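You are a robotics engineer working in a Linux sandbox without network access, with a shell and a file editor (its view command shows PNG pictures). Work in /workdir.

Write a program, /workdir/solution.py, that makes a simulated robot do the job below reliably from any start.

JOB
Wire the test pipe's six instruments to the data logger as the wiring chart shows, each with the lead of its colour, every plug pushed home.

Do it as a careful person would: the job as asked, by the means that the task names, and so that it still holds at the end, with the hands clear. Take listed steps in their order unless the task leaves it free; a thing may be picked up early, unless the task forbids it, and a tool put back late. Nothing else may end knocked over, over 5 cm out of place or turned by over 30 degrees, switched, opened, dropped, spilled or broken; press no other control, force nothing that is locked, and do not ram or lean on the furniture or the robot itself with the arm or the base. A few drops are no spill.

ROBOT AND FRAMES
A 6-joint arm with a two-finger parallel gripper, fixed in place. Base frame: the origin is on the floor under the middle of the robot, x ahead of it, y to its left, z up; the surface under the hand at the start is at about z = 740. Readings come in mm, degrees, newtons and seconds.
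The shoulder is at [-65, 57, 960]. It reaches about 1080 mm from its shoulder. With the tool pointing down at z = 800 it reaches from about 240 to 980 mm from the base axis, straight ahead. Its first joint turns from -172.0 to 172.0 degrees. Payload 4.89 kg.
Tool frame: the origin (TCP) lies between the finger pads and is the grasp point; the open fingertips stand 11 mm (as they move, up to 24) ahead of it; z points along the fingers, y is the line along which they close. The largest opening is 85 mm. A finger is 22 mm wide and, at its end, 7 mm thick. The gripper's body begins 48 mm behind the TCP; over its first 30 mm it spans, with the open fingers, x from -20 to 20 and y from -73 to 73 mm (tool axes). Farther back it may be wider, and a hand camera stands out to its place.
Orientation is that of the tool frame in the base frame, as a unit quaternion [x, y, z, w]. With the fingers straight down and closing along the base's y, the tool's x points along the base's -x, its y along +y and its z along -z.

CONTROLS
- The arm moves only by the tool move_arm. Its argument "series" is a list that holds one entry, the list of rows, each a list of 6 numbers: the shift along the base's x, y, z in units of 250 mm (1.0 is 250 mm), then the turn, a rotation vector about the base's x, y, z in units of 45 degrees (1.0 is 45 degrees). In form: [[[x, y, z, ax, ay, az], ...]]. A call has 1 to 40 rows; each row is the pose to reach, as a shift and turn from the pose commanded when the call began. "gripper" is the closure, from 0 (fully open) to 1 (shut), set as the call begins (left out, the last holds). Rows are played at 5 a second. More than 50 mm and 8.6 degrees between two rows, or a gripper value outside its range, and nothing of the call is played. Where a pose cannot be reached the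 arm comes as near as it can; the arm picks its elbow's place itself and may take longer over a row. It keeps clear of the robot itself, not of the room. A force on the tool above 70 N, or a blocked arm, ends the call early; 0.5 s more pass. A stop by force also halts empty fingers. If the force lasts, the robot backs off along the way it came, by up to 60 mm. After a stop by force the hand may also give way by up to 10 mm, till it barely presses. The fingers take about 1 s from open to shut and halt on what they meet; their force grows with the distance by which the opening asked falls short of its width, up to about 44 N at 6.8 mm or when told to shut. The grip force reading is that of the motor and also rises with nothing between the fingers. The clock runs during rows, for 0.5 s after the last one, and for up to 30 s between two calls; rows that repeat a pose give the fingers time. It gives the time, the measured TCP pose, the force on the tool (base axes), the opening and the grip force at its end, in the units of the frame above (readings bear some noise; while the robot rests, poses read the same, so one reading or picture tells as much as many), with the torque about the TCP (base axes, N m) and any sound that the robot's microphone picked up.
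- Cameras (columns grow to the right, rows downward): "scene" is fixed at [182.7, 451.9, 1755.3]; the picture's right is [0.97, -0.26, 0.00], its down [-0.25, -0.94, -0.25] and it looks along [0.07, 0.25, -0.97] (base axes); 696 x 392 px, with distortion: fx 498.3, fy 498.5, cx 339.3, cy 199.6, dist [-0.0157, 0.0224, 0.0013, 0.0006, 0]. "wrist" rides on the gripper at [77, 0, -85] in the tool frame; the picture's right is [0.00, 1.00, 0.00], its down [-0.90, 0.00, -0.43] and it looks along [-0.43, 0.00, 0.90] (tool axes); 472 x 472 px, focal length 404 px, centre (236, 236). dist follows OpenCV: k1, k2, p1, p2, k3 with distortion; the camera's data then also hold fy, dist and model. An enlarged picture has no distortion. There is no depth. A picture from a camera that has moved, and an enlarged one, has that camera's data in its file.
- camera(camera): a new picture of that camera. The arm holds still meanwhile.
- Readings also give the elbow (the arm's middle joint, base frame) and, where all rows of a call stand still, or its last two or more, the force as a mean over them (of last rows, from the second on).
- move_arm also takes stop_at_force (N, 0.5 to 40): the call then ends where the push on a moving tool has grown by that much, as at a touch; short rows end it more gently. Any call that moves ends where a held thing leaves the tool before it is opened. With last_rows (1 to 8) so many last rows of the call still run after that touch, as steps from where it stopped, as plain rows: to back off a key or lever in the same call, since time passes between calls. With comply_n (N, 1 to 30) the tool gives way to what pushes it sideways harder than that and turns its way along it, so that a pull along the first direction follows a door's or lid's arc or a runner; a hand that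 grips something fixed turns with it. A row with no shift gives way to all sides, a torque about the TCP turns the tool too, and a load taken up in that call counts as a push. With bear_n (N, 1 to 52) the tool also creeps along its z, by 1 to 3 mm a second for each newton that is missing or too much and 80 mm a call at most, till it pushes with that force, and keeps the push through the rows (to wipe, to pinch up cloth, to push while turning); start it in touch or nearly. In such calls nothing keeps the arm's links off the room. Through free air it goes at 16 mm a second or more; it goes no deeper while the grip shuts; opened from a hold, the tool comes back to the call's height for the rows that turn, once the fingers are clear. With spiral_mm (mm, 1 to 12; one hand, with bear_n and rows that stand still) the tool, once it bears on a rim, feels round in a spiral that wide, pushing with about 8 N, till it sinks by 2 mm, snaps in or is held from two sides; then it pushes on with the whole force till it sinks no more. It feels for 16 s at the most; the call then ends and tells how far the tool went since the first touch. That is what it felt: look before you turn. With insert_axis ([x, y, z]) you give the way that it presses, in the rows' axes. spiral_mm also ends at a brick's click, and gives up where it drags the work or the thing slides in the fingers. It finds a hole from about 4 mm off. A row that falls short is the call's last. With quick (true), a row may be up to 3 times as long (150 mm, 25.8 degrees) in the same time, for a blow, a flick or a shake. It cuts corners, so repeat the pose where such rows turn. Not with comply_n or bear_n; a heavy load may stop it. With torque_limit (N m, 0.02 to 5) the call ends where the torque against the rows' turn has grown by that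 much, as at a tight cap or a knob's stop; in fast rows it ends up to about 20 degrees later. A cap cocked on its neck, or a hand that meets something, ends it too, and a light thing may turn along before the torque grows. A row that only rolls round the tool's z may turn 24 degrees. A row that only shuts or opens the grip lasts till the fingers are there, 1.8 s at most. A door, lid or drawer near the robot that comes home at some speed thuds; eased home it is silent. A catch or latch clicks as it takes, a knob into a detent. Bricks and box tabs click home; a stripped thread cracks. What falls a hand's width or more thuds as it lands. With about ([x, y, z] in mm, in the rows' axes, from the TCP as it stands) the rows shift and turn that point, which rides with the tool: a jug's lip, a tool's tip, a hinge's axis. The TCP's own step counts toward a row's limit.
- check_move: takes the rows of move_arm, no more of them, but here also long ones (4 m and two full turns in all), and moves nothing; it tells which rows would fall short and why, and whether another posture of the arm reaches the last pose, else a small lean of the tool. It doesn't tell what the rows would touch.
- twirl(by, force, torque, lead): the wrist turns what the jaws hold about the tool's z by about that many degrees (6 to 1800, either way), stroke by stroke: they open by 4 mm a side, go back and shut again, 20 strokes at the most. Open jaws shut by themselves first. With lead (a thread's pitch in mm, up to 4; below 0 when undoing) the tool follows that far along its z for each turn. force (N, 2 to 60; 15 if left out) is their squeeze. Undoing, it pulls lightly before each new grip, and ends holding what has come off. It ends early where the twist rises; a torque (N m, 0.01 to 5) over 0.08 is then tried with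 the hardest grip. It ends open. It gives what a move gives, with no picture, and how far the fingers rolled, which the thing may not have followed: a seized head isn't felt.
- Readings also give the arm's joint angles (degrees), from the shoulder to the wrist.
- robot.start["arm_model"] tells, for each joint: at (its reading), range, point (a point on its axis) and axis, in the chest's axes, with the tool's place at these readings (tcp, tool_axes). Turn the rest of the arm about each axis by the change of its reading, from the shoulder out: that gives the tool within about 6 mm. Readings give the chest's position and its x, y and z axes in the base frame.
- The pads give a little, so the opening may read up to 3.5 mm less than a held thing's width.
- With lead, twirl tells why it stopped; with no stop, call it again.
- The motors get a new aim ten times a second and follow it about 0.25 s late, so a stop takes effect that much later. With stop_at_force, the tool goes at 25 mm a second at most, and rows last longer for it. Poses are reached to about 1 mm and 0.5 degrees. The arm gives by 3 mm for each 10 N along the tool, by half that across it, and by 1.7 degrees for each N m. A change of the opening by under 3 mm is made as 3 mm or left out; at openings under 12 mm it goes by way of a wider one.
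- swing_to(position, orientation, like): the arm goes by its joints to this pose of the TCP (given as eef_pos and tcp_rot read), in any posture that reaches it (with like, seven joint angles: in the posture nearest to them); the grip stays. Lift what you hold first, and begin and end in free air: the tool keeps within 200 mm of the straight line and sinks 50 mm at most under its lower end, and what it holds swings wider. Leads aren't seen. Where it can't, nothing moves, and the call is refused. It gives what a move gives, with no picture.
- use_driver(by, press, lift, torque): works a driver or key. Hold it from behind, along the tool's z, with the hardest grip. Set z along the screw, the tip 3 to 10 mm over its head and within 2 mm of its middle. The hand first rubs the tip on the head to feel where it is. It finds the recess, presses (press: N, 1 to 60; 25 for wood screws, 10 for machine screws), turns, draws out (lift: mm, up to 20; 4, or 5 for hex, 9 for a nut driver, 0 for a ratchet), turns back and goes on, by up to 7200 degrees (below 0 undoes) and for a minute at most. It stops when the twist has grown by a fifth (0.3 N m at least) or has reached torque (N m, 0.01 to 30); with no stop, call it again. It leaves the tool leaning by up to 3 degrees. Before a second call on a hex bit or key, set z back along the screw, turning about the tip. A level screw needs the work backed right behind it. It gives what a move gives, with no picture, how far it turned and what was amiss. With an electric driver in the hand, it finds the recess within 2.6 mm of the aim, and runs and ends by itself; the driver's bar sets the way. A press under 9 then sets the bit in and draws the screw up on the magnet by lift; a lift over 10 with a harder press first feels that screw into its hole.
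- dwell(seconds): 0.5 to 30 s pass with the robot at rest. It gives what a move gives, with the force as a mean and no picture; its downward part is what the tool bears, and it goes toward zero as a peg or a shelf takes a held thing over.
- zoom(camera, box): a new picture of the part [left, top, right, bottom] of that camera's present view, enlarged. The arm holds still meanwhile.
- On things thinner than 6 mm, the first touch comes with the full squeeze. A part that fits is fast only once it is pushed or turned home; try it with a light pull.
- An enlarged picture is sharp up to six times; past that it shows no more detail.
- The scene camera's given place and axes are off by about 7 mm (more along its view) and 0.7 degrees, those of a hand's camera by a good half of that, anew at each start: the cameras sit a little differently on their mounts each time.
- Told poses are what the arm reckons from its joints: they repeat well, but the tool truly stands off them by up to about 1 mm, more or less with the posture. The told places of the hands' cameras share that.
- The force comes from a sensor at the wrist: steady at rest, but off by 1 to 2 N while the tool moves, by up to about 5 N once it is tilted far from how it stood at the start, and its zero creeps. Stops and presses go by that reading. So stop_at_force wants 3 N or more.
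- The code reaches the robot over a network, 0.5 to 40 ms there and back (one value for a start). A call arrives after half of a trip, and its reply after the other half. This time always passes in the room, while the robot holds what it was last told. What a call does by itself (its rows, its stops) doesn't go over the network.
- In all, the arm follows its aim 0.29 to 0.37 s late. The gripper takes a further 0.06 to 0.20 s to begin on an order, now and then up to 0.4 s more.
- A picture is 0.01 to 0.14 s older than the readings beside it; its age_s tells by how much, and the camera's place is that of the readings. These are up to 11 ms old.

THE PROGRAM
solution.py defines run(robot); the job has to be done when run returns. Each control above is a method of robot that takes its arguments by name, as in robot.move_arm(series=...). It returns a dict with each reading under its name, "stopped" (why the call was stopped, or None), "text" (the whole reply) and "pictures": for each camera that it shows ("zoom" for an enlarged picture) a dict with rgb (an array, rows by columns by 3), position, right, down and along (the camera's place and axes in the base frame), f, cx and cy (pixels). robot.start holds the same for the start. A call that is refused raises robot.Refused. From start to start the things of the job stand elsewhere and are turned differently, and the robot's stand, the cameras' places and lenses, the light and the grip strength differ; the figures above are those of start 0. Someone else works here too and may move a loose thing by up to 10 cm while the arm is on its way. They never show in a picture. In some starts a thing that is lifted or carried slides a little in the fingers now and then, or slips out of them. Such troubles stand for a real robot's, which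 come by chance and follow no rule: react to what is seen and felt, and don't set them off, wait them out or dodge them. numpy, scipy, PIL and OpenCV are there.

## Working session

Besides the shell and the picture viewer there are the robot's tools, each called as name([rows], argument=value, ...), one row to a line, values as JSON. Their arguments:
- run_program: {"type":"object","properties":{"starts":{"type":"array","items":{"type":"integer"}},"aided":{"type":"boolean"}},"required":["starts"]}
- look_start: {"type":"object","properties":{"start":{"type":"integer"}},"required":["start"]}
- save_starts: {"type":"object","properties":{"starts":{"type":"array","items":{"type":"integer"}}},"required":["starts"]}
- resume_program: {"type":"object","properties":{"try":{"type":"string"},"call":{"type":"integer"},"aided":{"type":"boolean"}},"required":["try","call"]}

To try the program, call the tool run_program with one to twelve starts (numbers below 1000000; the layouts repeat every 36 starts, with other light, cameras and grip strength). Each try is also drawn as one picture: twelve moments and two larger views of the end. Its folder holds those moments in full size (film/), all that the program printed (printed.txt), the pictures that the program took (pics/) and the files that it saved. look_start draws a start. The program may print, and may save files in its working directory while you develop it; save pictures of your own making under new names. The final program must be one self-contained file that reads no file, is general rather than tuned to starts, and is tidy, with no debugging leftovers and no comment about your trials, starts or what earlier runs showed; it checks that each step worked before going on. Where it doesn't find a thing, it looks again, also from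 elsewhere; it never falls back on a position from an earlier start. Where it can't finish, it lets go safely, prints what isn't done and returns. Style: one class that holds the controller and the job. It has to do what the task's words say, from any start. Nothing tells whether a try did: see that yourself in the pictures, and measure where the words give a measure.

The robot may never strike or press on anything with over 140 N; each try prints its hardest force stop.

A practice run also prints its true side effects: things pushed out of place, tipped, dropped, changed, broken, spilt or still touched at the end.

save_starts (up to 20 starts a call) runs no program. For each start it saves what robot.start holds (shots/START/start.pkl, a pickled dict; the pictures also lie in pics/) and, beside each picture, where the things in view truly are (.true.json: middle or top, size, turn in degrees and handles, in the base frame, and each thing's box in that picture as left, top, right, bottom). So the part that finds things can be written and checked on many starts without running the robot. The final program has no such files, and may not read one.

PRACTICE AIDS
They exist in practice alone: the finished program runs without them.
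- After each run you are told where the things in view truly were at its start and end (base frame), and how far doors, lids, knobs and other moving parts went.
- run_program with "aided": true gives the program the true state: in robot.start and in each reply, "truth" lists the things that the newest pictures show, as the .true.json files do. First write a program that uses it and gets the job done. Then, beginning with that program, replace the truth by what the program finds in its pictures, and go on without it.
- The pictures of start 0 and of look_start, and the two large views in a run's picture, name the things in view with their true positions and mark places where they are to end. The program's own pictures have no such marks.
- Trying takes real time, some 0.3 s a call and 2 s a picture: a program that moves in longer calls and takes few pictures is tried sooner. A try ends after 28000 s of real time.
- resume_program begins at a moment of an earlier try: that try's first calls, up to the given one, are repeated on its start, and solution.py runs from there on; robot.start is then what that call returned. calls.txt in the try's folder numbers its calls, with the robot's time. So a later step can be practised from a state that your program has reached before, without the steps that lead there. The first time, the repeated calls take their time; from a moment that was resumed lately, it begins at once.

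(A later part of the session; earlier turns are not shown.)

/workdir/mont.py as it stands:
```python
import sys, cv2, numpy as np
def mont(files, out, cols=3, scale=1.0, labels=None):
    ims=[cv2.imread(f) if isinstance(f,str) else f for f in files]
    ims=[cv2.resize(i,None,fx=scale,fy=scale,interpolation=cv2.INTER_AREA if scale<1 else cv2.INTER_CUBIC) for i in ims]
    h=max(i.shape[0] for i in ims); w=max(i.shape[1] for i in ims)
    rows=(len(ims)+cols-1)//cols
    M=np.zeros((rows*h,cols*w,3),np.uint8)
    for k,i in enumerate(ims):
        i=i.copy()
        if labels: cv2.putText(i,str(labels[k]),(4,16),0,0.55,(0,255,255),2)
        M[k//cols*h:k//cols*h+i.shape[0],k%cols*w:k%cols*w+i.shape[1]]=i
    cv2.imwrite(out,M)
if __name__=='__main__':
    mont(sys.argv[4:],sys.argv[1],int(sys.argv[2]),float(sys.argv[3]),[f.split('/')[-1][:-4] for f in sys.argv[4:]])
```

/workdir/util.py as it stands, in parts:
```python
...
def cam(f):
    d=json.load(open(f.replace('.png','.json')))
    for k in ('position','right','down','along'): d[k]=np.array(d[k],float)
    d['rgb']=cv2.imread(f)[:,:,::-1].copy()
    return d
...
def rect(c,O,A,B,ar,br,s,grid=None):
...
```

View /workdir/tmp/a.png

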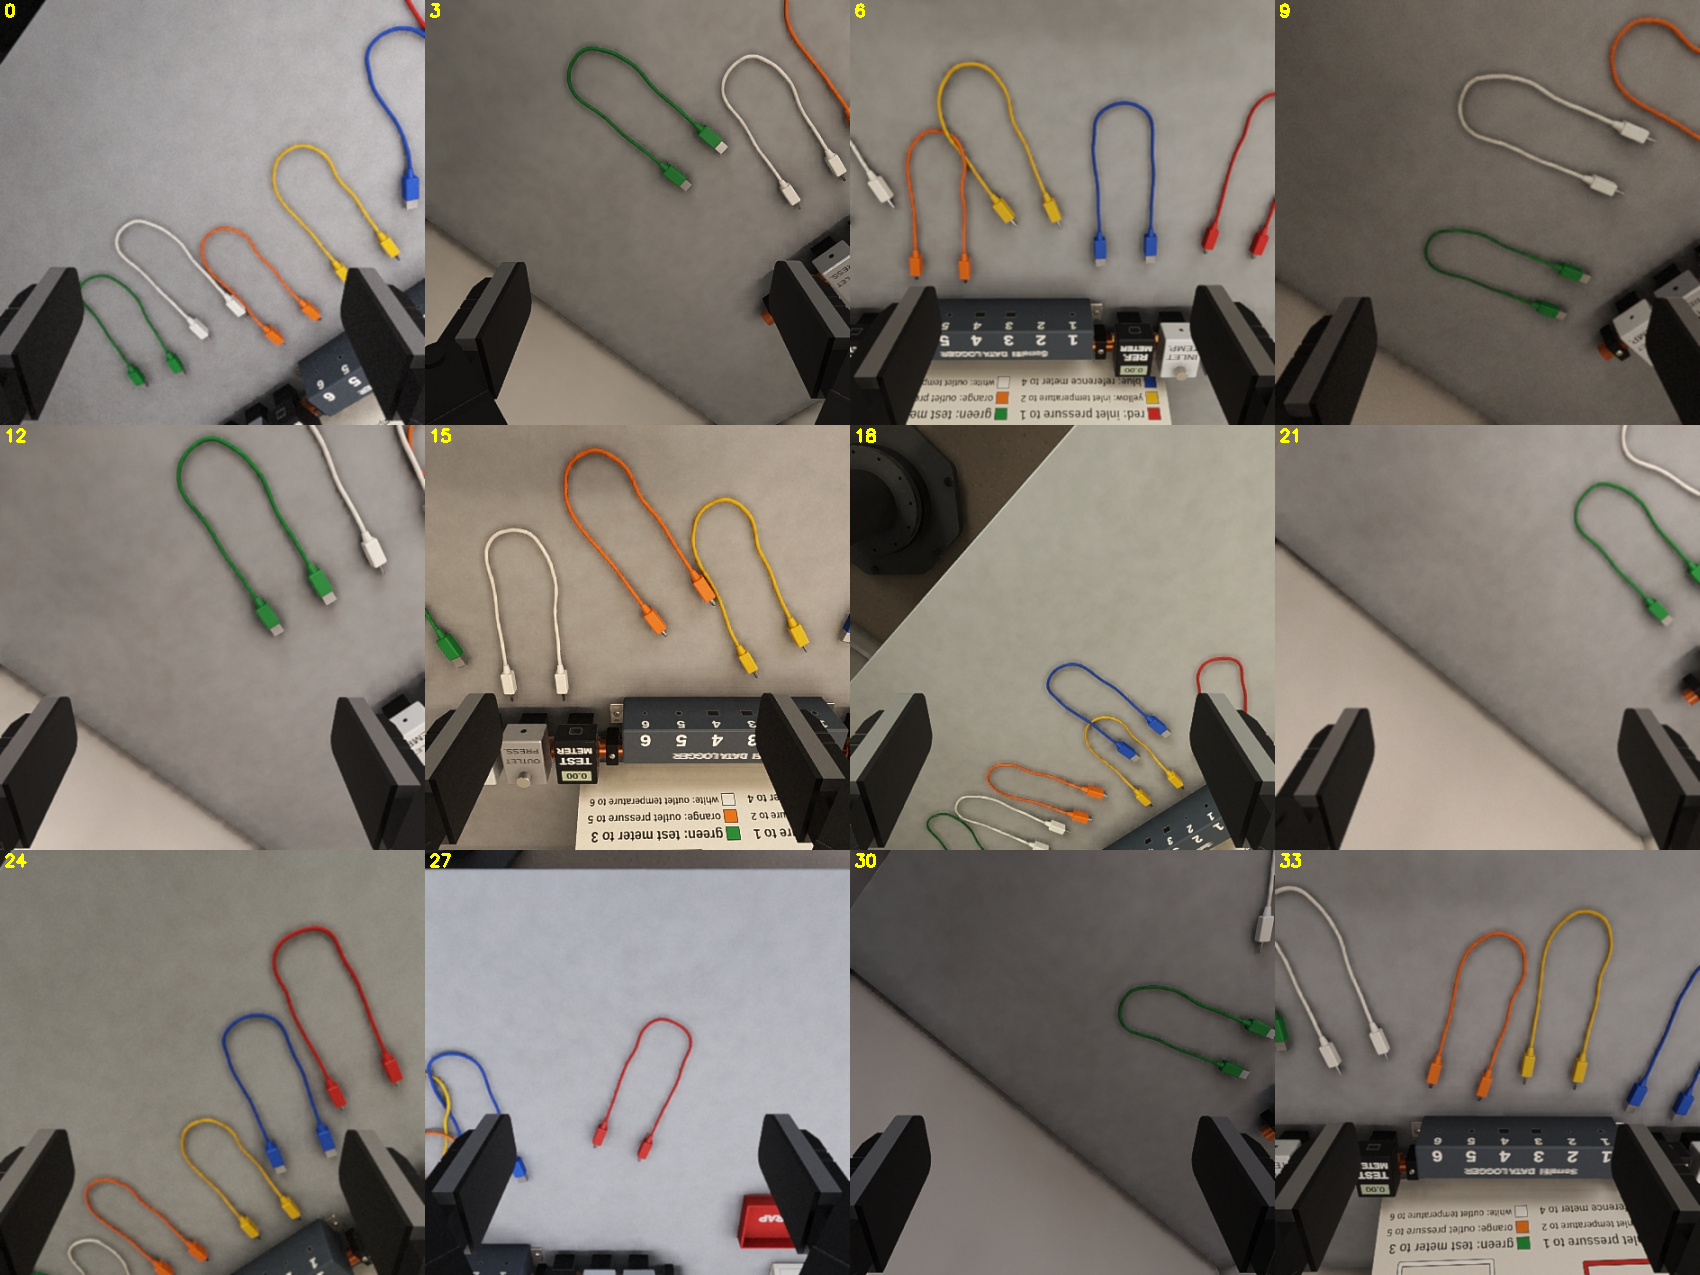

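```bash
cd /workdir && python3 -c "
from util import *
from mont import mont
yaw=45
f=np.array([np.cos(np.radians(yaw)),np.sin(np.radians(yaw)),0]); r=np.array([f[1],-f[0],0]);z=np.array([0,0,1.])
O=np.array([402.6,698.2,740])
P='runs/004_start0/pics/'
ims=[rect(cam(P+'016_zoom.png'),O+35*z+20*r,r,z,(-10,10),(-10,10),0.05,2),rect(cam(P+'015_wrist.png'),O+35*z+60*r,r,z,(-10,10),(-10,10),0.05,2),
rect(cam('runs/006_start0/pics/030_zoom.png'),O+35*z-60*r,r,z,(-10,10),(-10,10),0.05,2),
rect(cam(P+'019_zoom.png'),O+48*z-180*r+16*f,r,z,(-10,10),(-10,10),0.05,2),rect(cam(P+'012_zoom.png'),O+48*z+240*r+16*f,r,z,(-10,10),(-10,10),0.05,2),rect(cam(P+'019_zoom.png'),O+48*z-240*r+16*f,r,z,(-10,10),(-10,10),0.05,2)]
mont(ims,'tmp/a.png',3)
ims=[]
for k,P,yaw in (('005',[391,618,753],44),('011',[214,712,753],14),('016',[332,655,753],40)):
    f=np.array([np.cos(np.radians(yaw)),np.sin(np.radians(yaw)),0]); r=np.array([f[1],-f[0],0])
    ims.append(rect(cam('runs/005_start0/pics/'+k+'_zoom.png'),np.array(P,float)-1.5*z,f,-r,(-34,34),(-10,10),0.05,2))
mont(ims,'tmp/b.png',1)
"
```

```text
(no output)
```

View /workdir/tmp/a.png

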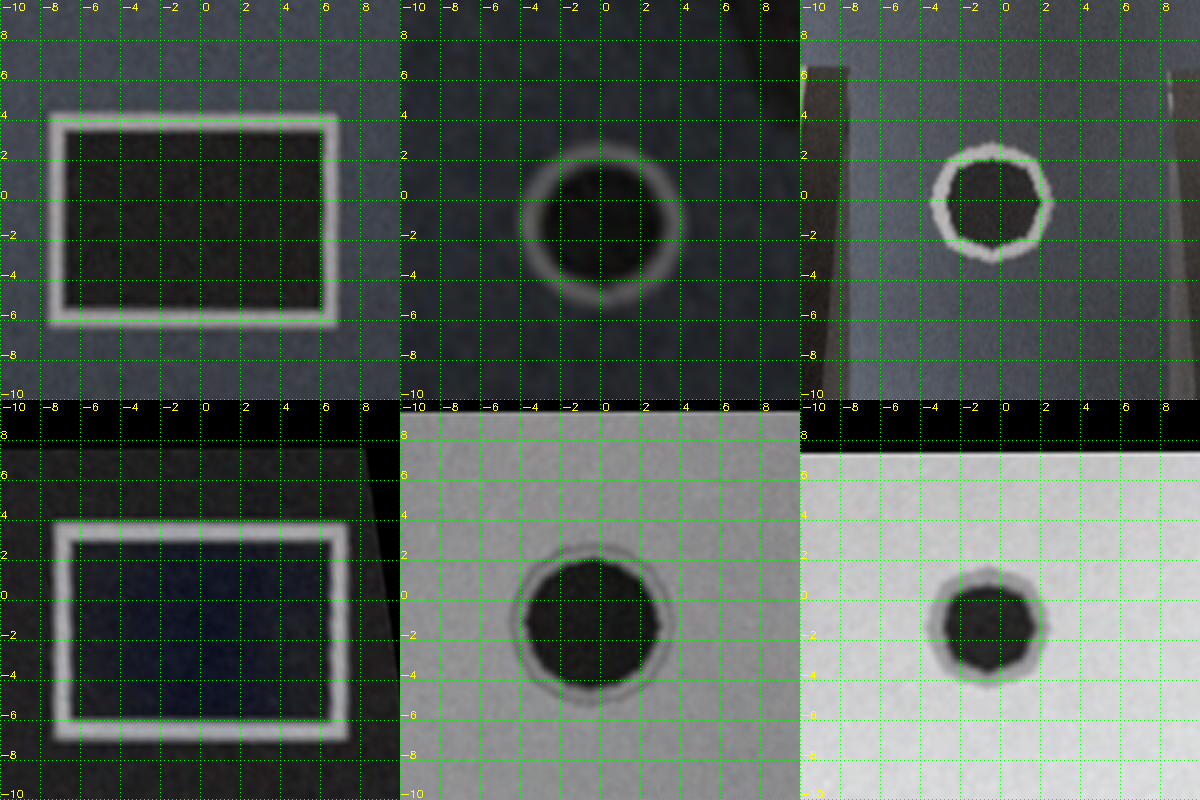

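View /workdir/tmp/b.png

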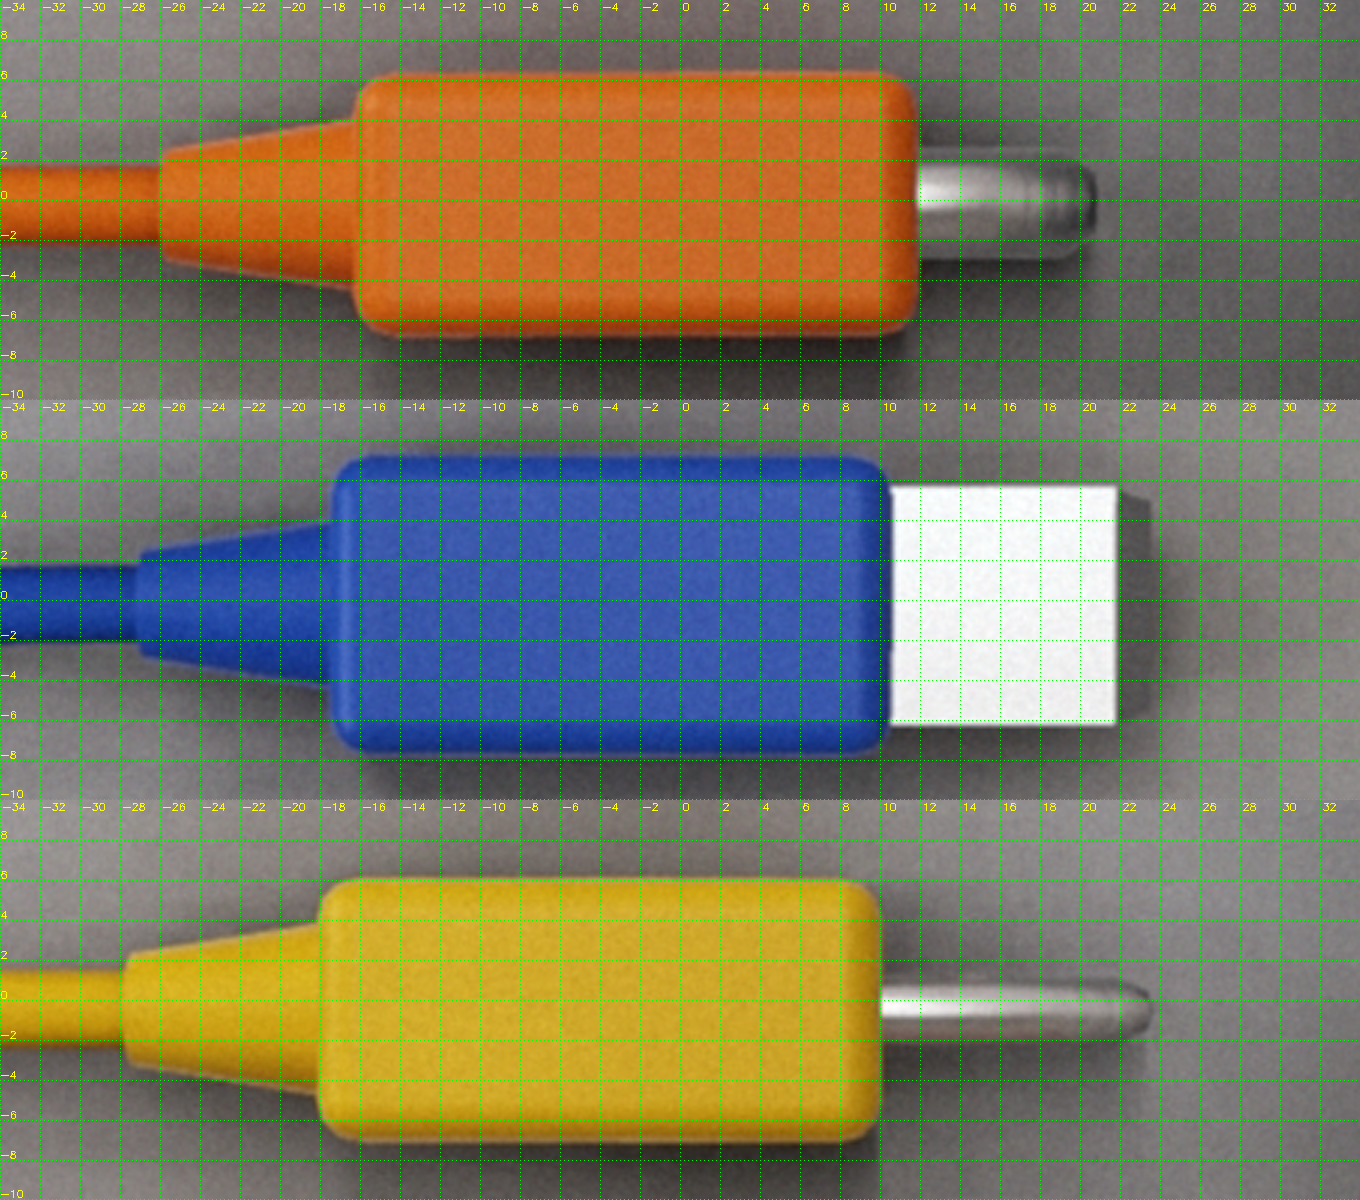

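```bash
cd /workdir && cat > p0_head.py <<'E'
"""Wires the test pipe's six instruments to the data logger, as the wiring chart shows.

Lengths are in mm, angles in degrees, forces in N. The bench frame has its origin on the table under the middle of
the logger's socket face: x to the right along the pipe, y into the sockets, z up. A plug's frame has its origin in
the middle of its body: x toward the pin, y across, z up.
"""
from collections import namedtuple

import cv2
import numpy as np
from scipy import ndimage
from scipy.optimize import least_squares
from scipy.spatial.transform import Rotation

Kind = namedtuple("Kind", "width pin hole round")
Socket = namedtuple("Socket", "name place kind light")

BARREL = Kind(width=13.0, pin=9.5, hole=(3.2, 3.2), round=True)
JACK = Kind(width=13.0, pin=14.0, hole=(2.2, 2.2), round=True)
USB = Kind(width=15.0, pin=13.0, hole=(6.4, 4.4), round=False)

SOCKETS = (
    Socket("inlet pressure", (-300, 16, 48), BARREL, True),
    Socket("inlet temperature", (-240, 16, 48), JACK, True),
    Socket("reference meter", (-180, 16, 48), USB, False),
    Socket("port 1", (-100, 0, 35), BARREL, False),
    Socket("port 2", (-60, 0, 35), JACK, False),
    Socket("port 3", (-20, 0, 35), USB, False),
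    Socket("port 4", (20, 0, 35), USB, False),
    Socket("port 5", (60, 0, 35), BARREL, False),
    Socket("port 6", (100, 0, 35), JACK, False),
    Socket("test meter", (180, 16, 48), USB, False),
    Socket("outlet pressure", (240, 16, 48), BARREL, True),
    Socket("outlet temperature", (300, 16, 48), JACK, True),
)
HUES = {"red": 359, "orange": 24, "yellow": 47, "green": 135, "blue": 224}
COLOURS = (*HUES, "white")

TABLE_Z = 740.0
BODY_LENGTH, BODY_HEIGHT, BODY_ROUNDING = 28.0, 13.0, 2.0
SLEEVE_LENGTH, SLEEVE_RADII = 10.0, (4.4, 2.8)
FULL_OPENING, FINGER_REACH, FINGER_WIDTH = 85.0, 23.6, 22.0
WRIST_BEHIND_TCP, WRIST_REACH = 242.0, 795.0
UP = np.array([0.0, 0.0, 1.0])


class Trouble(Exception):
    """A step did not work out."""


class Wiring:
    """The arm's controller and the wiring job."""

    def __init__(self, robot):
        self.robot = robot
        self.reading = robot.start
        self.pos, self.rot = self.measured()
        self.opening = FULL_OPENING
        self.sounds = []
        self.arm_base = np.add(robot.start["chest position"], robot.start["arm_model"]["point"][0])
        self.mount = np.zeros(6)
        self.origin, self.axes = np.array([0.0, 0.0, TABLE_Z]), np.eye(3)

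E
cat > p1_motion.py <<'E'
    # ---------------------------------------------------------------- geometry

    @staticmethod
    def turn(axis, degrees):
        return Rotation.from_rotvec(np.radians(degrees) * np.asarray(axis, float)).as_matrix()

    @staticmethod
    def angle_between(a, b):
        return np.degrees(Rotation.from_matrix(a @ b.T).magnitude())

    def to_base(self, points):
        return self.origin + np.asarray(points, float) @ self.axes.T

    def to_bench(self, points):
        return (np.asarray(points, float) - self.origin) @ self.axes

    def set_bench(self, x, y, z, heading):
        self.origin, self.axes = np.array([x, y, z], float), self.turn(UP, heading - 90)

    def attitude(self, yaw=0.0, pitch=0.0):
        """Tool orientation: yaw to the left of facing the sockets, fingers pitched forward from straight down."""
        fingers_down = np.array([[0.0, -1, 0], [-1, 0, 0], [0, 0, -1]])
        return self.axes @ self.turn(UP, yaw) @ self.turn([1, 0, 0], pitch) @ fingers_down

    def stretch(self, pos, rot):
        """How far the arm is from fully stretched at this tool pose (below 0: out of comfortable reach)."""
        wrist = pos - WRIST_BEHIND_TCP * rot[:, 2] - self.arm_base
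        outward = np.sqrt(max(wrist[0] ** 2 + wrist[1] ** 2 - 133.0 ** 2, 0.0))
        lean = np.arctan2(rot[:2, 2] @ wrist[:2] / np.linalg.norm(wrist[:2]), -rot[2, 2])
        return WRIST_REACH - np.hypot(outward - 100 * np.cos(lean), wrist[2] - 100 * np.sin(lean))

    def within_reach(self, pos, rot):
        """The nearest place to pos, toward the robot, that the tool reaches in this orientation."""
        pos = np.array(pos, float)
        inward = (self.arm_base - pos) * [1, 1, 0]
        while self.stretch(pos, rot) < 0:
            pos += 4 * inward / np.linalg.norm(inward)
        return pos

    # ---------------------------------------------------------------- motion

    def measured(self):
        return np.array(self.reading["eef_pos"], float), Rotation.from_quat(self.reading["tcp_rot"]).as_matrix()

    def force(self):
        return np.array(self.reading.get("mean force", self.reading["contact_force"]), float)

    def follow(self, poses, step=45.0, hold=0, opening=None, **options):
        """Takes the tool through these poses in straight lines; returns why it stopped early, or None."""
        rows, pos, rot = [], self.pos, self.rot
        for to_pos, to_rot in poses:
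            spin = Rotation.from_matrix(to_rot @ rot.T).as_rotvec()
            count = int(np.ceil(max(np.linalg.norm(to_pos - pos) / step, np.degrees(np.linalg.norm(spin)) / 8, 1)))
            rows += [(pos + (to_pos - pos) * k / count, Rotation.from_rotvec(spin * k / count).as_matrix() @ rot)
                     for k in range(1, count + 1)]
            pos, rot = to_pos, to_rot
        rows += rows[-1:] * hold
        if opening is not None:
            self.opening = opening
            options["gripper"] = 1 - opening / FULL_OPENING
        for first in range(0, len(rows), 40):
            part = rows[first:first + 40]
            series = [[*((p - self.pos) / 250).tolist(),
                       *(Rotation.from_matrix(r @ self.rot.T).as_rotvec(degrees=True) / 45).tolist()] for p, r in part]
            self.reading = self.robot.move_arm(series=[series], **options)
            self.sounds.append(str(self.reading.get("heard") or ""))
            pos, rot = self.measured()
            if self.reading["stopped"] or self.reading.get("heard"): self.log("  call:", self.reading["stopped"], self.reading.get("heard"), self.force().round(1))  #DBG
            if self.reading["stopped"]:
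                self.pos, self.rot = pos, rot
                return self.reading["stopped"]
            self.pos, self.rot = np.array(part[-1][0], float), part[-1][1]
            if np.linalg.norm(pos - self.pos) > 3 and np.linalg.norm(self.force()) < 3:
                self.log("  resync", (pos - self.pos).round(1), self.reading["text"][-200:])  #DBG
                self.pos, self.rot = pos, rot
        return None

    def move(self, pos=None, rot=None, **options):
        return self.follow([(self.pos if pos is None else np.asarray(pos, float),
                             self.rot if rot is None else rot)], **options)

    def travel(self, pos, rot, height, **options):
        """Goes to a pose with the TCP at least this high over the table while it crosses."""
        level = self.origin[2] + height
        start, end = self.pos.copy(), np.array(pos, float)
        start[2], end[2] = max(start[2], level), max(end[2], level)
        poses = [(start, self.rot)] if start[2] > self.pos[2] + 1 else []
        poses.append((end, rot))
        if end[2] > pos[2] + 1:
            poses.append((np.array(pos, float), rot))
        stopped = self.follow(poses, **options)
        if stopped:
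            raise Trouble(f"the arm was held up ({stopped})")

    def look_from(self, place, yaw=0.0, pitch=0.0, opening=FULL_OPENING):
        rot = self.attitude(yaw, pitch)
        self.travel(self.within_reach(self.to_base(place), rot), rot, 115, opening=opening, hold=1)
        return self.picture()

    # ---------------------------------------------------------------- pictures

    @staticmethod
    def view_of(picture):
        axes = np.array([picture[key] for key in ("right", "down", "along")], float).T
        return {"rgb": picture["rgb"].astype(np.float32), "pos": np.array(picture["position"], float), "axes": axes,
                "f": np.array([picture["f"], picture.get("fy", picture["f"])]),
                "centre": np.array([picture["cx"], picture["cy"]]), "dist": picture.get("dist")}

    @staticmethod
    def remounted(view, mount):
        return {**view, "pos": view["pos"] + view["axes"] @ mount[:3],
                "axes": view["axes"] @ Rotation.from_rotvec(mount[3:], degrees=True).as_matrix()}

    def picture(self, box=None):
        """A view of the hand's camera, enlarged to the box if there is one, with the mount's error taken out."""
        if box is None:
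            picture = self.robot.camera(camera="wrist")["pictures"]["wrist"]
        else:
            picture = self.robot.zoom(camera="wrist", box=[int(v) for v in box])["pictures"]["zoom"]
        view = {**self.remounted(self.view_of(picture), self.mount), "told": self.view_of(picture),
                "tool": self.measured(), "opening": self.reading["grip_width"]}
        self.keep(view)  #DBG
        return view

    @staticmethod
    def project(view, points):
        local = (np.asarray(points, float) - view["pos"]) @ view["axes"]
        xy = local[..., :2] / np.maximum(local[..., 2:], 1.0)
        if view["dist"] is not None:
            r2 = np.minimum((xy ** 2).sum(-1, keepdims=True), 2.0)
            xy = xy * (1 + view["dist"][0] * r2 + view["dist"][1] * r2 ** 2)
        return xy * view["f"] + view["centre"] - 0.5

    def sample(self, view, image, points, outside=np.nan):
        uv = self.project(view, points).astype(np.float32)
        return cv2.remap(image, uv[..., 0], uv[..., 1], cv2.INTER_LINEAR, borderValue=(outside,) * 3)

    def unhidden(self, view):
        """1 where the picture shows the room, 0 where it may show the fingers."""
        mask = np.ones(view["rgb"].shape[:2], np.float32)
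        if "tool" in view:
            pos, rot = view["tool"]
            half = view["opening"] / 2
            tip = FINGER_REACH + 2 - 12.5 * (view["opening"] / FULL_OPENING) ** 3
            for side in (-1, 1):
                corners = [(x, side * y, z) for x in (-13, 13) for y, z in
                           ((half - 1.5, tip), (half + 10, tip), (half + 32, tip - 38), (half - 1.5, tip - 70),
                            (half + 50, tip - 70))]
                outline = self.project(view, pos + np.array(corners) @ rot.T)
                cv2.fillConvexPoly(mask, cv2.convexHull(outline.round().astype(np.int32)), 0)
        return mask

E
cat > p2_bench.py <<'E'
    # ---------------------------------------------------------------- finding the bench

    @staticmethod
    def bench_pattern():
        """Points on and round the pipe and logger, with how light and how coppery each should look."""
        points = []
        for x in range(-108, 109, 24):
            points += [(x, 28, 65, 0, 0), (x, 0, 22, 0, 0), (x, -28, 0, 0.8, 0)]
        for side in (-1, 1):
            for dx in (-10, 10):
                points += [(side * 180 + dx, 28, 63, 0, 0), (side * 180 + dx, 16, 42, 0, 0)]
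                points += [(side * x + dx, y, 63, 0.9, 0) for x in (240, 300) for y in (30, 58)]
            for x in (180, 240, 300):
                points += [(side * x, -20, 0, 0.8, 0), (side * x, 24, 14, 0, 0)]
            points += [(side * 338, 58, 45, 0, 0), (side * 400, 40, 0, 0.8, 0), (side * 400, 0, 0, 0.8, 0)]
            points += [(side * x, 58, 38, 0.4, 1) for x in (352, 356)]
        return np.array(points, float)

    def bench_scores(self, view, image, poses):
        pattern = self.bench_pattern()
        wanted = pattern[:, 3] - pattern[:, 3].mean()
        scores = []
        for part in np.array_split(poses, len(poses) // 8000 + 1):
            cos, sin = np.cos(np.radians(part[:, 2:])), np.sin(np.radians(part[:, 2:]))
            x = part[:, :1] + pattern[:, 0] * sin + pattern[:, 1] * cos
            y = part[:, 1:2] - pattern[:, 0] * cos + pattern[:, 1] * sin
            seen = self.sample(view, image, np.stack([x, y, np.broadcast_to(pattern[:, 2] + TABLE_Z, x.shape)], -1))
            valid = np.isfinite(seen[..., 0])
            light, copper = np.moveaxis(np.nan_to_num(seen), -1, 0)
            light = (light - light.sum(1, keepdims=True) / np.maximum(valid.sum(1, keepdims=True), 1)) * valid
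            match = light @ wanted / np.linalg.norm(wanted) / np.sqrt((light ** 2).sum(1) + 0.01 * len(pattern))
            scores.append(match + 0.2 * copper @ pattern[:, 4] / pattern[:, 4].sum())
        return np.concatenate(scores)

    def bench_guesses(self, view):
        """The best matches of the bench in a view, as (score, (x, y, heading)), the best first."""
        rgb = view["rgb"] / np.median(view["rgb"], (0, 1))
        copper = cv2.dilate(np.clip((rgb[..., 0] - rgb[..., 2]) / 0.4, 0, 1), np.ones((3, 3)))
        image = np.dstack([np.minimum(rgb.mean(2), 1.2), copper]).astype(np.float32)
        hidden = self.unhidden(view) == 0
        coarse, fine = (np.where(hidden[..., None], np.float32(np.nan), cv2.GaussianBlur(image, (0, 0), blur))
                        for blur in (2.0, 1.2))
        x, y, skew = (a.ravel() for a in np.meshgrid(*[np.arange(-1100, 1100, 16.0)] * 2, np.arange(-48, 49, 4.0)))
        uv = self.project(view, np.c_[x, y, np.full(len(x), TABLE_Z)])
        keep = (np.abs(np.hypot(x, y) - 750) < 300) & ((uv > 0) & (uv < image.shape[1::-1])).all(1)
        poses = np.c_[x, y, np.degrees(np.arctan2(y, x)) + skew][keep]
        if not len(poses):
            return []
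        scores, guesses = self.bench_scores(view, coarse, poses), []
        near = np.stack(np.meshgrid(*[np.arange(-24, 25, 3.0)] * 2, np.arange(-5, 5.1)), -1).reshape(-1, 3)
        for _ in range(4):
            pose = poses[scores.argmax()]
            scores[np.hypot(*(poses[:, :2] - pose[:2]).T) < 60] = -1
            local = self.bench_scores(view, fine, pose + near)
            guesses.append((local.max(), tuple(pose + near[local.argmax()])))
        return sorted(guesses, reverse=True)

    def socket_matches(self, view, socket, reach, grain=0.2):
        """How well the socket's look fits at each shift along its face, up to reach each way; None if not in view."""
        half = np.array(socket.kind.hole) + 2.0
        x, z = np.meshgrid(*[np.arange(-round(h / grain), round(h / grain) + 1) * grain for h in half])
        if socket.kind.round:
            edge = np.hypot(x, z) - socket.kind.hole[0]
        else:
            edge = np.maximum(np.abs(x) - socket.kind.hole[0], np.abs(z) - socket.kind.hole[1])
        look = np.where(edge < 0, 0.1, np.where(edge < 0.8, 0.7, 0.75 if socket.light else 0.22))
        x, z = np.meshgrid(*[np.arange(-(n // 2) - round(reach / grain), n // 2 + round(reach / grain) + 1) * grain
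                             for n in look.shape[::-1]])
        points = self.to_base(socket.place + np.stack([x, 0 * x, z], -1))
        patch = self.sample(view, view["rgb"].mean(2), points)
        if not np.isfinite(patch).all():
            return None
        pixel = np.linalg.norm(self.to_base(socket.place) - view["pos"]) / view["f"][0]
        look = cv2.GaussianBlur(look.astype(np.float32), (0, 0), max(pixel, 0.2) / grain)
        return cv2.matchTemplate(patch, look, cv2.TM_CCOEFF_NORMED)

    @staticmethod
    def peak(scores, grain=0.2):
        """The height of a map's peak and its shift from the map's middle."""
        row, col = np.unravel_index(scores.argmax(), scores.shape)
        shift = np.array([col, row], float) - np.array(scores.shape[::-1]) // 2
        if 0 < row < len(scores) - 1 and 0 < col < scores.shape[1] - 1:
            for k, (a, b, c) in enumerate((scores[row, col - 1:col + 2], scores[row - 1:row + 2, col])):
                shift[k] += 0.5 * (a - c) / min(a - 2 * b + c, -1e-9)
            return scores[row, col], shift * grain
        return 0.0, shift * grain

    def sight_sockets(self, view, reach):
        """The sockets that a view shows, each with the pixel of its middle."""
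        clear = cv2.erode(self.unhidden(view), np.ones((25, 25)))
        maps = {s: self.socket_matches(view, s, reach) for s in SOCKETS
                if self.sample(view, clear, self.to_base([[s.place]]), 0)[0, 0] > 0.5}
        maps = {s: m for s, m in maps.items() if m is not None}
        if not maps:
            return []
        _, common = self.peak(sum(ndimage.maximum_filter(m, 7) + 0.3 * m for m in maps.values()))
        span = (np.arange(len(next(iter(maps.values())))) * 0.2) - reach
        far = np.hypot(span[None] - common[0], span[:, None] - common[1]) > 3.5
        found = []
        for socket, scores in maps.items():
            score, (dx, dz) = self.peak(np.where(far, scores - 1, scores))
            if score > 0.65:
                found.append((socket, self.project(view, self.to_base(np.add(socket.place, (dx, 0, dz))))))
        return found

    def adjust(self, sightings):
        """Fits the bench's pose and the camera's mount to the sightings; returns their typical miss in pixels."""
        def misses(values):
            self.set_bench(*values[:4])
            errors = [self.project(self.remounted(view["told"], values[4:]), self.to_base(socket.place)) - pixel
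                      for view, found in sightings for socket, pixel in found]
            return np.r_[np.ravel(errors), (values[2] - TABLE_Z) / 4, values[4:7] / 8, values[7:] / 0.8]

        heading = np.degrees(np.arctan2(self.axes[1, 1], self.axes[0, 1]))
        fit = least_squares(misses, np.r_[self.origin, heading, self.mount], loss="soft_l1", f_scale=1.0)
        self.mount = fit.x[4:]
        return np.median(np.abs(misses(fit.x)[:-7]))

    def gauge_bench(self):
        """Looks at the sockets from several sides, which places both the bench and the camera on its mount."""
        sightings = []
        for place, yaw, pitch in (((0, -110, 150), 0, 30), ((-220, -75, 115), 0, 30), ((-90, -60, 105), -35, 10),
                                  ((0, -5, 115), 0, 0), ((90, -60, 105), 35, 10), ((220, -75, 115), 0, 30)):
            view = self.look_from(place, yaw, pitch)
            found = self.sight_sockets(view, 14 if len(sightings) < 2 else 8)
            if len(found) >= 2:
                sightings.append((view, found))
                miss = self.adjust(sightings)
                self.log("gauge", len(found), round(miss, 2), self.origin.round(1), self.mount.round(2))  #DBG
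            elif not sightings:
                return False
        return len(sightings) >= 4 and miss < 1.5

    def find_bench(self):
        """Starts from the scene camera's best matches, then searches round the robot with the hand's camera."""
        scene = self.view_of(self.robot.start["pictures"]["scene"])
        leads = [pose for score, pose in self.bench_guesses(scene) if score > 0.5][:2]
        bearing = np.degrees(np.arctan2(self.pos[1], self.pos[0]))
        leads += [(800 * np.cos(np.radians(b)), 800 * np.sin(np.radians(b)), b)
                  for b in bearing + np.array([0, 25, -25, 50, -50]) if abs(b) < 140]
        for x, y, heading in leads:
            for _ in range(2):
                self.set_bench(x, y, TABLE_Z, heading)
                guesses = self.bench_guesses(self.look_from((0, -190, 330), 0, 5))
                self.log("bench", np.round([x, y, heading]), [(round(s, 2), np.round(p)) for s, p in guesses[:2]])  #DBG
                if not guesses or guesses[0][0] < 0.45:
                    break
                score, pose = guesses[0]
                settled = np.hypot(pose[0] - x, pose[1] - y) < 70
                x, y, heading = pose
                if settled:
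                    self.set_bench(x, y, TABLE_Z, heading)
                    self.mount = np.zeros(6)
                    if score > 0.6 and self.gauge_bench():
                        return
                    break
        raise Trouble("the data logger was not found")

E
cat > dbg.py <<'E'
    def log(self, *a):  #DBG
        print(f"[{self.reading['time']:.0f} v{getattr(self, 'nviews', 0)}]", *a, file=open("log.txt", "a"))  #DBG
    def keep(self, view):  #DBG
        import pickle, os  #DBG
        self.nviews = getattr(self, "nviews", 0) + 1  #DBG
        os.makedirs("views", exist_ok=True)  #DBG
        v = {k: x for k, x in view.items() if k != "told"}  #DBG
        v["rgb"] = cv2.imencode(".png", view["rgb"].astype(np.uint8))[1]  #DBG
        v["bench"] = (self.origin, self.axes, self.mount)  #DBG
        v["toldpose"] = (view["told"]["pos"], view["told"]["axes"])  #DBG
        pickle.dump(v, open(f"views/{self.nviews:03d}.pkl", "wb"))  #DBG
E
cat > run_collect.py <<'E'


def run(robot):
    w = Wiring(robot)
    w.find_bench()
    w.look_from((0, -150, 200), 0, 50)
    for x in (-230, 0, 230):
        w.look_from((x, -90, 260), 0, -15)
E
cat p0_head.py p1_motion.py p2_bench.py dbg.py run_collect.py > solution.py
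cat > t_rig2.py <<'E'
import pickle,numpy as np,solution as S
class R: pass
ref=pickle.load(open('tmp/rigs.pkl','rb'))
for i in range(36):
    r=R(); r.start=pickle.load(open(f'shots/{i}/start.pkl','rb')); w=S.Wiring(r)
    g=w.bench_guesses(w.view_of(r.start['pictures']['scene']))
    x,y,h=g[0][1]; w.set_bench(x,y,740,h)
    need=[next((p for p in range(0,40) if w.stretch(w.to_base((s*300,-5,68)),w.attitude(0,p))>0),None) for s in(-1,1)]
    print(i,[round(float(s),2) for s,p in g[:2]],np.round(g[0][1]),np.round(np.array(g[0][1][:2])-ref[i][:2]),need)
E
python3 t_rig2.py
```

```text
0 [1.0, 0.63] [423. 692.  46.] [ 7. -8.] [3, 0]
1 [0.88, 0.79] [488. 600.  42.] [  8. -12.] [0, 0]
2 [0.89, 0.69] [472. 667.  42.] [-4. -1.] [3, 0]
3 [1.01, 0.72] [445. 741.  45.] [  9. -11.] [20, 0]
4 [1.0, 0.66] [488. 669.  45.] [0. 1.] [1, 0]
5 [0.85, 0.75] [390. 671.  44.] [  6. -17.] [0, 0]
6 [0.87, 0.69] [737. 289.  -0.] [-3. -7.] [0, 0]
7 [0.99, 0.63] [471. 705.  46.] [-1. -3.] [9, 0]
8 [0.94, 0.64] [734. 254.  -1.] [-2. -6.] [0, 0]
9 [0.95, 0.61] [477. 693.  45.] [  9. -11.] [8, 0]
10 [1.01, 0.7] [385. 705.  45.] [-3.  1.] [6, 0]
11 [0.89, 0.7] [730. 244.  -0.] [ -2. -16.] [0, 0]
12 [0.97, 0.66] [483. 680.  45.] [11. -8.] [4, 0]
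13 [1.01, 0.66] [442. 676.  45.] [ 6. -8.] [0, 0]
14 [0.96, 0.64] [401. 705.  45.] [  9. -11.] [7, 0]
15 [0.88, 0.76] [727. 270.   2.] [-5. 18.] [0, 0]
16 [0.99, 0.8] [433. 666.  45.] [ 5. -6.] [0, 0]
17 [0.94, 0.66] [445. 664.  44.] [ 9. -8.] [0, 0]
18 [0.85, 0.74] [448. 717.  44.] [-12.  13.] [13, 0]
19 [0.99, 0.65] [410. 696.  44.] [ 10. -12.] [6, 0]
20 [0.89, 0.76] [375. 724.  46.] [-5. -4.] [11, 0]
21 [0.91, 0.75] [404. 692.  46.] [ 0. -4.] [2, 0]
22 [0.88, 0.86] [417. 682.  44.] [-523.  734.] [2, 0]
23 [0.85, 0.76] [353. 708.  42.] [ 13. -12.] [10, 0]
24 [0.98, 0.69] [385. 711.  45.] [ 1. -1.] [8, 0]
25 [0.86, 0.79] [692. 273.  -2.] [ 4. -7.] [0, 0]
26 [0.89, 0.71] [430. 635.  41.] [-2. -1.] [0, 0]
27 [0.95, 0.62] [743. 212.  -0.] [-1. -8.] [0, 0]
28 [1.01, 0.69] [522. 667.  45.] [10. -9.] [4, 0]
29 [0.9, 0.75] [420. 676.  45.] [-4.  0.] [0, 0]
30 [1.0, 0.68] [468. 689.  44.] [ 4. -7.] [7, 0]
31 [1.03, 0.79] [743. 305.   1.] [-1.  1.] [2, 0]
32 [1.01, 0.57] [484. 702.  45.] [  8. -10.] [10, 0]
33 [0.96, 0.76] [727. 209.  -1.] [-1. -3.] [0, 0]
34 [0.95, 0.68] [730. 100.  -0.] [ -2. -20.] [0, 0]
35 [0.89, 0.71] [739. 193.   0.] [-1. -3.] [0, 0]
```

run_program(starts=[3,27,22,34])

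```text
start 3: the program ran to its end; ended at 27 s after 22 calls; force stops 0; side effects: none; picture: runs/008_start3/film.png
truly, at the start (base frame, mm): red lead middle [59.0, 898.0, 743.0]; red plug middle [146.0, 967.0, 746.0], turned -68.0 degrees; red plug middle [170.0, 907.0, 746.0], turned -68.0 degrees; yellow lead middle [263.0, 639.0, 744.0]; yellow plug middle [324.0, 734.0, 747.0], turned -49.0 degrees; yellow plug middle [367.0, 685.0, 746.0], turned -50.0 degrees; blue lead middle [252.0, 706.0, 743.0]; blue plug middle [247.0, 819.0, 746.0], turned -14.0 degrees; blue plug middle [309.0, 804.0, 746.0], turned -14.0 degrees; green lead middle [430.0, 314.0, 743.0]; green plug middle [475.0, 417.0, 746.0], turned -40.0 degrees; green plug middle [524.0, 376.0, 746.0], turned -40.0 degrees; orange lead middle [359.0, 543.0, 743.0]; orange plug middle [415.0, 638.0, 746.0], turned -48.0 degrees; orange plug middle [459.0, 591.0, 746.0], turned -48.0 degrees; white lead middle [446.0, 486.0, 743.0]
truly, at the end (base frame, mm): red lead middle [59.0, 898.0, 743.0]; red plug middle [146.0, 967.0, 746.0], turned -68.0 degrees; red plug middle [170.0, 907.0, 746.0], turned -68.0 degrees; yellow lead middle [263.0, 639.0, 744.0]; yellow plug middle [324.0, 734.0, 747.0], turned -49.0 degrees; yellow plug middle [367.0, 685.0, 746.0], turned -50.0 degrees; blue lead middle [252.0, 706.0, 743.0]; blue plug middle [247.0, 819.0, 746.0], turned -14.0 degrees; blue plug middle [309.0, 804.0, 746.0], turned -14.0 degrees; green lead middle [430.0, 314.0, 743.0]; green plug middle [475.0, 417.0, 746.0], turned -40.0 degrees; green plug middle [524.0, 376.0, 746.0], turned -40.0 degrees; orange lead middle [359.0, 543.0, 743.0]; orange plug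 middle [415.0, 638.0, 746.0], turned -48.0 degrees; orange plug middle [459.0, 591.0, 746.0], turned -48.0 degrees; white lead middle [446.0, 486.0, 743.0]

start 27: the program ran to its end; ended at 27 s after 22 calls; force stops 0; side effects: none; picture: runs/008_start27/film.png
truly, at the start (base frame, mm): red lead middle [425.0, 526.0, 743.0]; red plug middle [536.0, 518.0, 746.0], turned -111.0 degrees; red plug middle [513.0, 459.0, 746.0], turned -111.0 degrees; yellow lead middle [492.0, 224.0, 744.0]; yellow plug middle [604.0, 224.0, 746.0], turned -106.0 degrees; yellow plug middle [587.0, 162.0, 746.0], turned -107.0 degrees; blue lead middle [466.0, 293.0, 744.0]; blue plug middle [570.0, 342.0, 746.0], turned -78.0 degrees; blue plug middle [573.0, 282.0, 746.0], turned -79.0 degrees; green lead middle [570.0, -103.0, 744.0]; green plug middle [684.0, -98.0, 747.0], turned -105.0 degrees; green plug middle [667.0, -160.0, 746.0], turned -105.0 degrees; orange lead middle [581.0, 234.0, 744.0]; orange plug middle [687.0, 263.0, 746.0], turned -92.0 degrees; orange plug middle [687.0, 200.0, 746.0], turned -92.0 degrees; white lead middle [566.0, -58.0, 744.0]
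truly, at the end (base frame, mm): red lead middle [425.0, 526.0, 743.0]; red plug middle [536.0, 518.0, 746.0], turned -111.0 degrees; red plug middle [513.0, 459.0, 746.0], turned -111.0 degrees; yellow lead middle [492.0, 224.0, 744.0]; yellow plug middle [604.0, 224.0, 746.0], turned -106.0 degrees; yellow plug middle [587.0, 162.0, 746.0], turned -107.0 degrees; blue lead middle [466.0, 293.0, 744.0]; blue plug middle [570.0, 342.0, 746.0], turned -78.0 degrees; blue plug middle [573.0, 282.0, 746.0], turned -79.0 degrees; green lead middle [570.0, -103.0, 744.0]; green plug middle [684.0, -98.0, 747.0], turned -105.0 degrees; green plug middle [667.0, -160.0, 746.0], turned -105.0 degrees; orange lead middle [581.0, 234.0, 744.0]; orange plug middle [687.0, 263.0, 746.0], turned -92.0 degrees; orange plug middle [687.0, 200.0, 746.0], turned -92.0 degrees; white lead middle [566.0, -58.0, 744.0]

start 22: the program crashed; ended at 9 s after 5 calls; force stops 1, the hardest at 137 N; side effects: none; picture: runs/008_start22/film.png
truly, at the start (base frame, mm): red lead middle [80.0, 849.0, 743.0]; red plug middle [178.0, 902.0, 746.0], turned -79.0 degrees; red plug middle [190.0, 839.0, 746.0], turned -79.0 degrees; yellow lead middle [241.0, 548.0, 743.0]; yellow plug middle [314.0, 634.0, 746.0], turned -57.0 degrees; yellow plug middle [349.0, 580.0, 746.0], turned -57.0 degrees; blue lead middle [119.0, 647.0, 743.0]; blue plug middle [199.0, 726.0, 746.0], turned -63.0 degrees; blue plug middle [229.0, 669.0, 746.0], turned -63.0 degrees; green lead middle [558.0, 350.0, 743.0]; green plug middle [601.0, 454.0, 746.0], turned -39.0 degrees; green plug middle [651.0, 414.0, 746.0], turned -39.0 degrees; orange lead middle [333.0, 558.0,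 744.0]; orange plug middle [409.0, 638.0, 746.0], turned -60.0 degrees; orange plug middle [441.0, 583.0, 746.0], turned -60.0 degrees; white lead middle [450.0, 387.0, 743.0]
truly, at the end (base frame, mm): red lead middle [80.0, 849.0, 743.0]; red plug middle [178.0, 902.0, 746.0], turned -79.0 degrees; red plug middle [190.0, 839.0, 746.0], turned -79.0 degrees; yellow lead middle [241.0, 548.0, 743.0]; yellow plug middle [314.0, 634.0, 746.0], turned -57.0 degrees; yellow plug middle [349.0, 580.0, 746.0], turned -57.0 degrees; blue lead middle [119.0, 647.0, 743.0]; blue plug middle [199.0, 726.0, 746.0], turned -63.0 degrees; blue plug middle [229.0, 669.0, 746.0], turned -63.0 degrees; green lead middle [558.0, 350.0, 743.0]; green plug middle [601.0, 454.0, 746.0], turned -39.0 degrees; green plug middle [651.0, 414.0, 746.0], turned -39.0 degrees; orange lead middle [333.0, 558.0, 744.0]; orange plug middle [409.0, 638.0, 746.0], turned -60.0 degrees; orange plug middle [441.0, 583.0, 746.0], turned -60.0 degrees; white lead middle [450.0, 387.0, 743.0]
Traceback (most recent call last):
  File "solution.py", line 389, in run
    w.find_bench()
    ~~~~~~~~~~~~^^
  File "solution.py", line 359, in find_bench
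    guesses = self.bench_guesses(self.look_from((0, -190, 330), 0, 5))
                                 ~~~~~~~~~~~~~~^^^^^^^^^^^^^^^^^^^^^^
  File "solution.py", line 160, in look_from
    self.travel(self.within_reach(self.to_base(place), rot), rot, 115, opening=opening, hold=1)
    ~~~~~~~~~~~^^^^^^^^^^^^^^^^^^^^^^^^^^^^^^^^^^^^^^^^^^^^^^^^^^^^^^^^^^^^^^^^^^^^^^^^^^^^^^^^
  File "solution.py", line 156, in travel
    raise Trouble(f"the arm was held up ({stopped})")
<run_path>.Trouble: the arm was held up (stopped in row 10: the force on the tool passed its limit at 137 N (the readings are from after the stop); the commanded pose is now the measured one)

start 34: the program crashed; ended at 34 s after 24 calls; force stops 0; side effects: none; picture: runs/008_start34/film.png
truly, at the start (base frame, mm): red lead middle [567.0, 382.0, 743.0]; red plug middle [641.0, 467.0, 746.0], turned -58.0 degrees; red plug middle [672.0, 410.0, 746.0], turned -56.0 degrees; yellow lead middle [560.0, 107.0, 743.0]; yellow plug middle [637.0, 185.0, 746.0], turned -56.0 degrees; yellow plug middle [673.0, 132.0, 746.0], turned -56.0 degrees; blue lead middle [498.0, 300.0, 743.0]; blue plug middle [617.0, 287.0, 746.0], turned -110.0 degrees; blue plug middle [581.0, 243.0, 746.0], turned -101.0 degrees; green lead middle [575.0, -257.0, 743.0]; green plug middle [680.0, -216.0, 746.0], turned -85.0 degrees; green plug middle [686.0, -280.0, 746.0], turned -85.0 degrees; orange lead middle [523.0, 19.0, 743.0]; orange plug middle [618.0, 83.0, 746.0], turned -71.0 degrees; orange plug middle [630.0, 25.0, 746.0], turned -69.0 degrees; white lead middle [550.0, 12.0, 747.0]
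truly, at the end (base frame, mm): red lead middle [567.0, 382.0, 743.0]; red plug middle [641.0, 467.0, 746.0], turned -58.0 degrees; red plug middle [672.0, 410.0, 746.0], turned -56.0 degrees; yellow lead middle [560.0, 107.0, 743.0]; yellow plug middle [637.0, 185.0, 746.0], turned -56.0 degrees; yellow plug middle [673.0, 132.0, 746.0], turned -56.0 degrees; blue lead middle [498.0, 300.0, 743.0]; blue plug middle [617.0, 287.0, 746.0], turned -110.0 degrees; blue plug middle [581.0, 243.0, 746.0], turned -101.0 degrees; green lead middle [575.0, -257.0, 743.0]; green plug middle [680.0, -216.0, 746.0], turned -85.0 degrees; green plug middle [686.0, -280.0, 746.0], turned -85.0 degrees; orange lead middle [523.0, 19.0, 743.0]; orange plug middle [618.0, 83.0, 746.0], turned -71.0 degrees; orange plug middle [630.0, 25.0, 746.0], turned -69.0 degrees; white lead middle [550.0, 12.0, 747.0]
Traceback (most recent call last):
  File "solution.py", line 389, in run
    w.find_bench()
    ~~~~~~~~~~~~^^
  File "solution.py", line 372, in find_bench
    raise Trouble("the data logger was not found")
<run_path>.Trouble: the data logger was not found
```

```bash
cd /workdir; for R in $(ls -d runs/* | tail -4); do echo $R; cat $R/log.txt; done
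```

```text
runs/008_start22
[3 v1] bench [417. 682.  44.] [(np.float64(0.61), array([593., 526.,  49.])), (np.float64(0.6), array([457., 645.,  47.]))]
[6 v2] bench [593. 526.  49.] [(np.float64(0.76), array([445., 660.,  44.])), (np.float64(0.62), array([469., 633.,  51.]))]
[9 v2]   call: stopped in row 10: the force on the tool passed its limit at 137 N (the readings are from after the stop); the commanded pose is now the measured one None [-3.1  3.7  1.5]
runs/008_start27
[4 v1] bench [743. 212.  -0.] [(np.float64(0.63), array([724., 209.,  -1.])), (np.float64(0.62), array([737.,   4.,   3.]))]
[6 v2] gauge 4 0.03 [732.7 211.6 739.4] [ 0.    1.88 -1.28 -0.09  0.05  0.07]
[8 v3] gauge 2 0.04 [733.1 211.7 739.3] [ 0.    2.19 -1.47 -0.05  0.06 -0.13]
[10 v4] gauge 4 0.09 [731.4 213.7 739.6] [ 2.51  0.96 -3.7  -0.14 -0.06 -0.14]
[13 v5] gauge 4 0.11 [730.1 211.  742. ] [ 0.02  4.37 -6.24  0.27 -0.13 -0.04]
[15 v6] gauge 4 0.13 [730.  211.2 742. ] [ 0.15  4.16 -6.21  0.26 -0.11 -0.  ]
[17 v7] gauge 2 0.15 [730.  211.3 741.6] [ 0.22  4.19 -5.93  0.31 -0.1   0.02]
runs/008_start3
[4 v1] bench [445. 741.  45.] [(np.float64(0.66), array([424., 727.,  46.])), (np.float64(0.62), array([586., 599.,  50.]))]
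[6 v2] gauge 2 0.11 [435.7 741.6 739. ] [ 0.    3.38 -2.24 -0.16 -0.03 -0.04]
[8 v3] gauge 2 0.14 [438.4 741.  738.8] [ 0.02  3.84 -3.13 -0.18 -0.41  0.01]
[11 v4] gauge 4 0.07 [437.3 737.4 738.6] [-1.57  1.74 -5.94 -0.17 -0.43  0.04]
[13 v5] gauge 4 0.08 [438.  735.2 740.5] [-3.72  3.99 -7.86  0.05 -0.41  0.16]
[15 v6] gauge 4 0.11 [437.7 735.3 740.5] [-3.65  3.57 -7.86 -0.01 -0.38  0.21]
[18 v7] gauge 2 0.16 [437.5 735.5 739.5] [-3.27  3.52 -7.09  0.1  -0.4   0.31]
runs/008_start34
[3 v1] bench [730. 100.  -0.] [(np.float64(0.59), array([730.,  68.,   1.])), (np.float64(0.59), array([727., 108.,  -1.]))]
[5 v2] bench [705. 241.  24.] [(np.float64(0.8), array([724., 119.,   0.])), (np.float64(0.64), array([724.,  58.,  -2.]))]
[6 v3] bench [724. 119.   0.] [(np.float64(0.59), array([730.,  87.,  -0.])), (np.float64(0.59), array([730., 151.,  -1.]))]
[8 v4] bench [721. 346.  26.] [(np.float64(0.75), array([724., 116.,   0.])), (np.float64(0.64), array([684., 132.,  -8.]))]
[10 v5] bench [724. 116.   0.] [(np.float64(0.6), array([730.,  84.,  -0.])), (np.float64(0.59), array([730., 145.,  -0.]))]
[14 v6] bench [507. 619.  51.] [(np.float64(0.63), array([583., 765.,  -0.])), (np.float64(0.51), array([602., 666.,  23.]))]
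[16 v7] bench [583. 765.  -0.] [(np.float64(0.53), array([599., 692.,  21.])), (np.float64(0.52), array([628., 762.,  92.]))]
[21 v8] bench [800.   9.   1.] [(np.float64(0.8), array([730., 110.,  -1.])), (np.float64(0.63), array([730., 171.,   1.]))]
[23 v9] bench [730. 110.  -1.] [(np.float64(0.6), array([727.,  84.,  -1.])), (np.float64(0.58), array([730., 127.,   2.]))]
[29 v11] bench [198. 775.  76.] [(np.float64(0.35), array([-12., 564.,  67.])), (np.float64(0.35), array([ 45., 690., 128.]))]
[34 v12] bench [ 729. -330.  -24.] [(np.float64(0.49), array([ 776., -376.,  -77.])), (np.float64(0.45), array([ 781., -271.,   22.]))]
```

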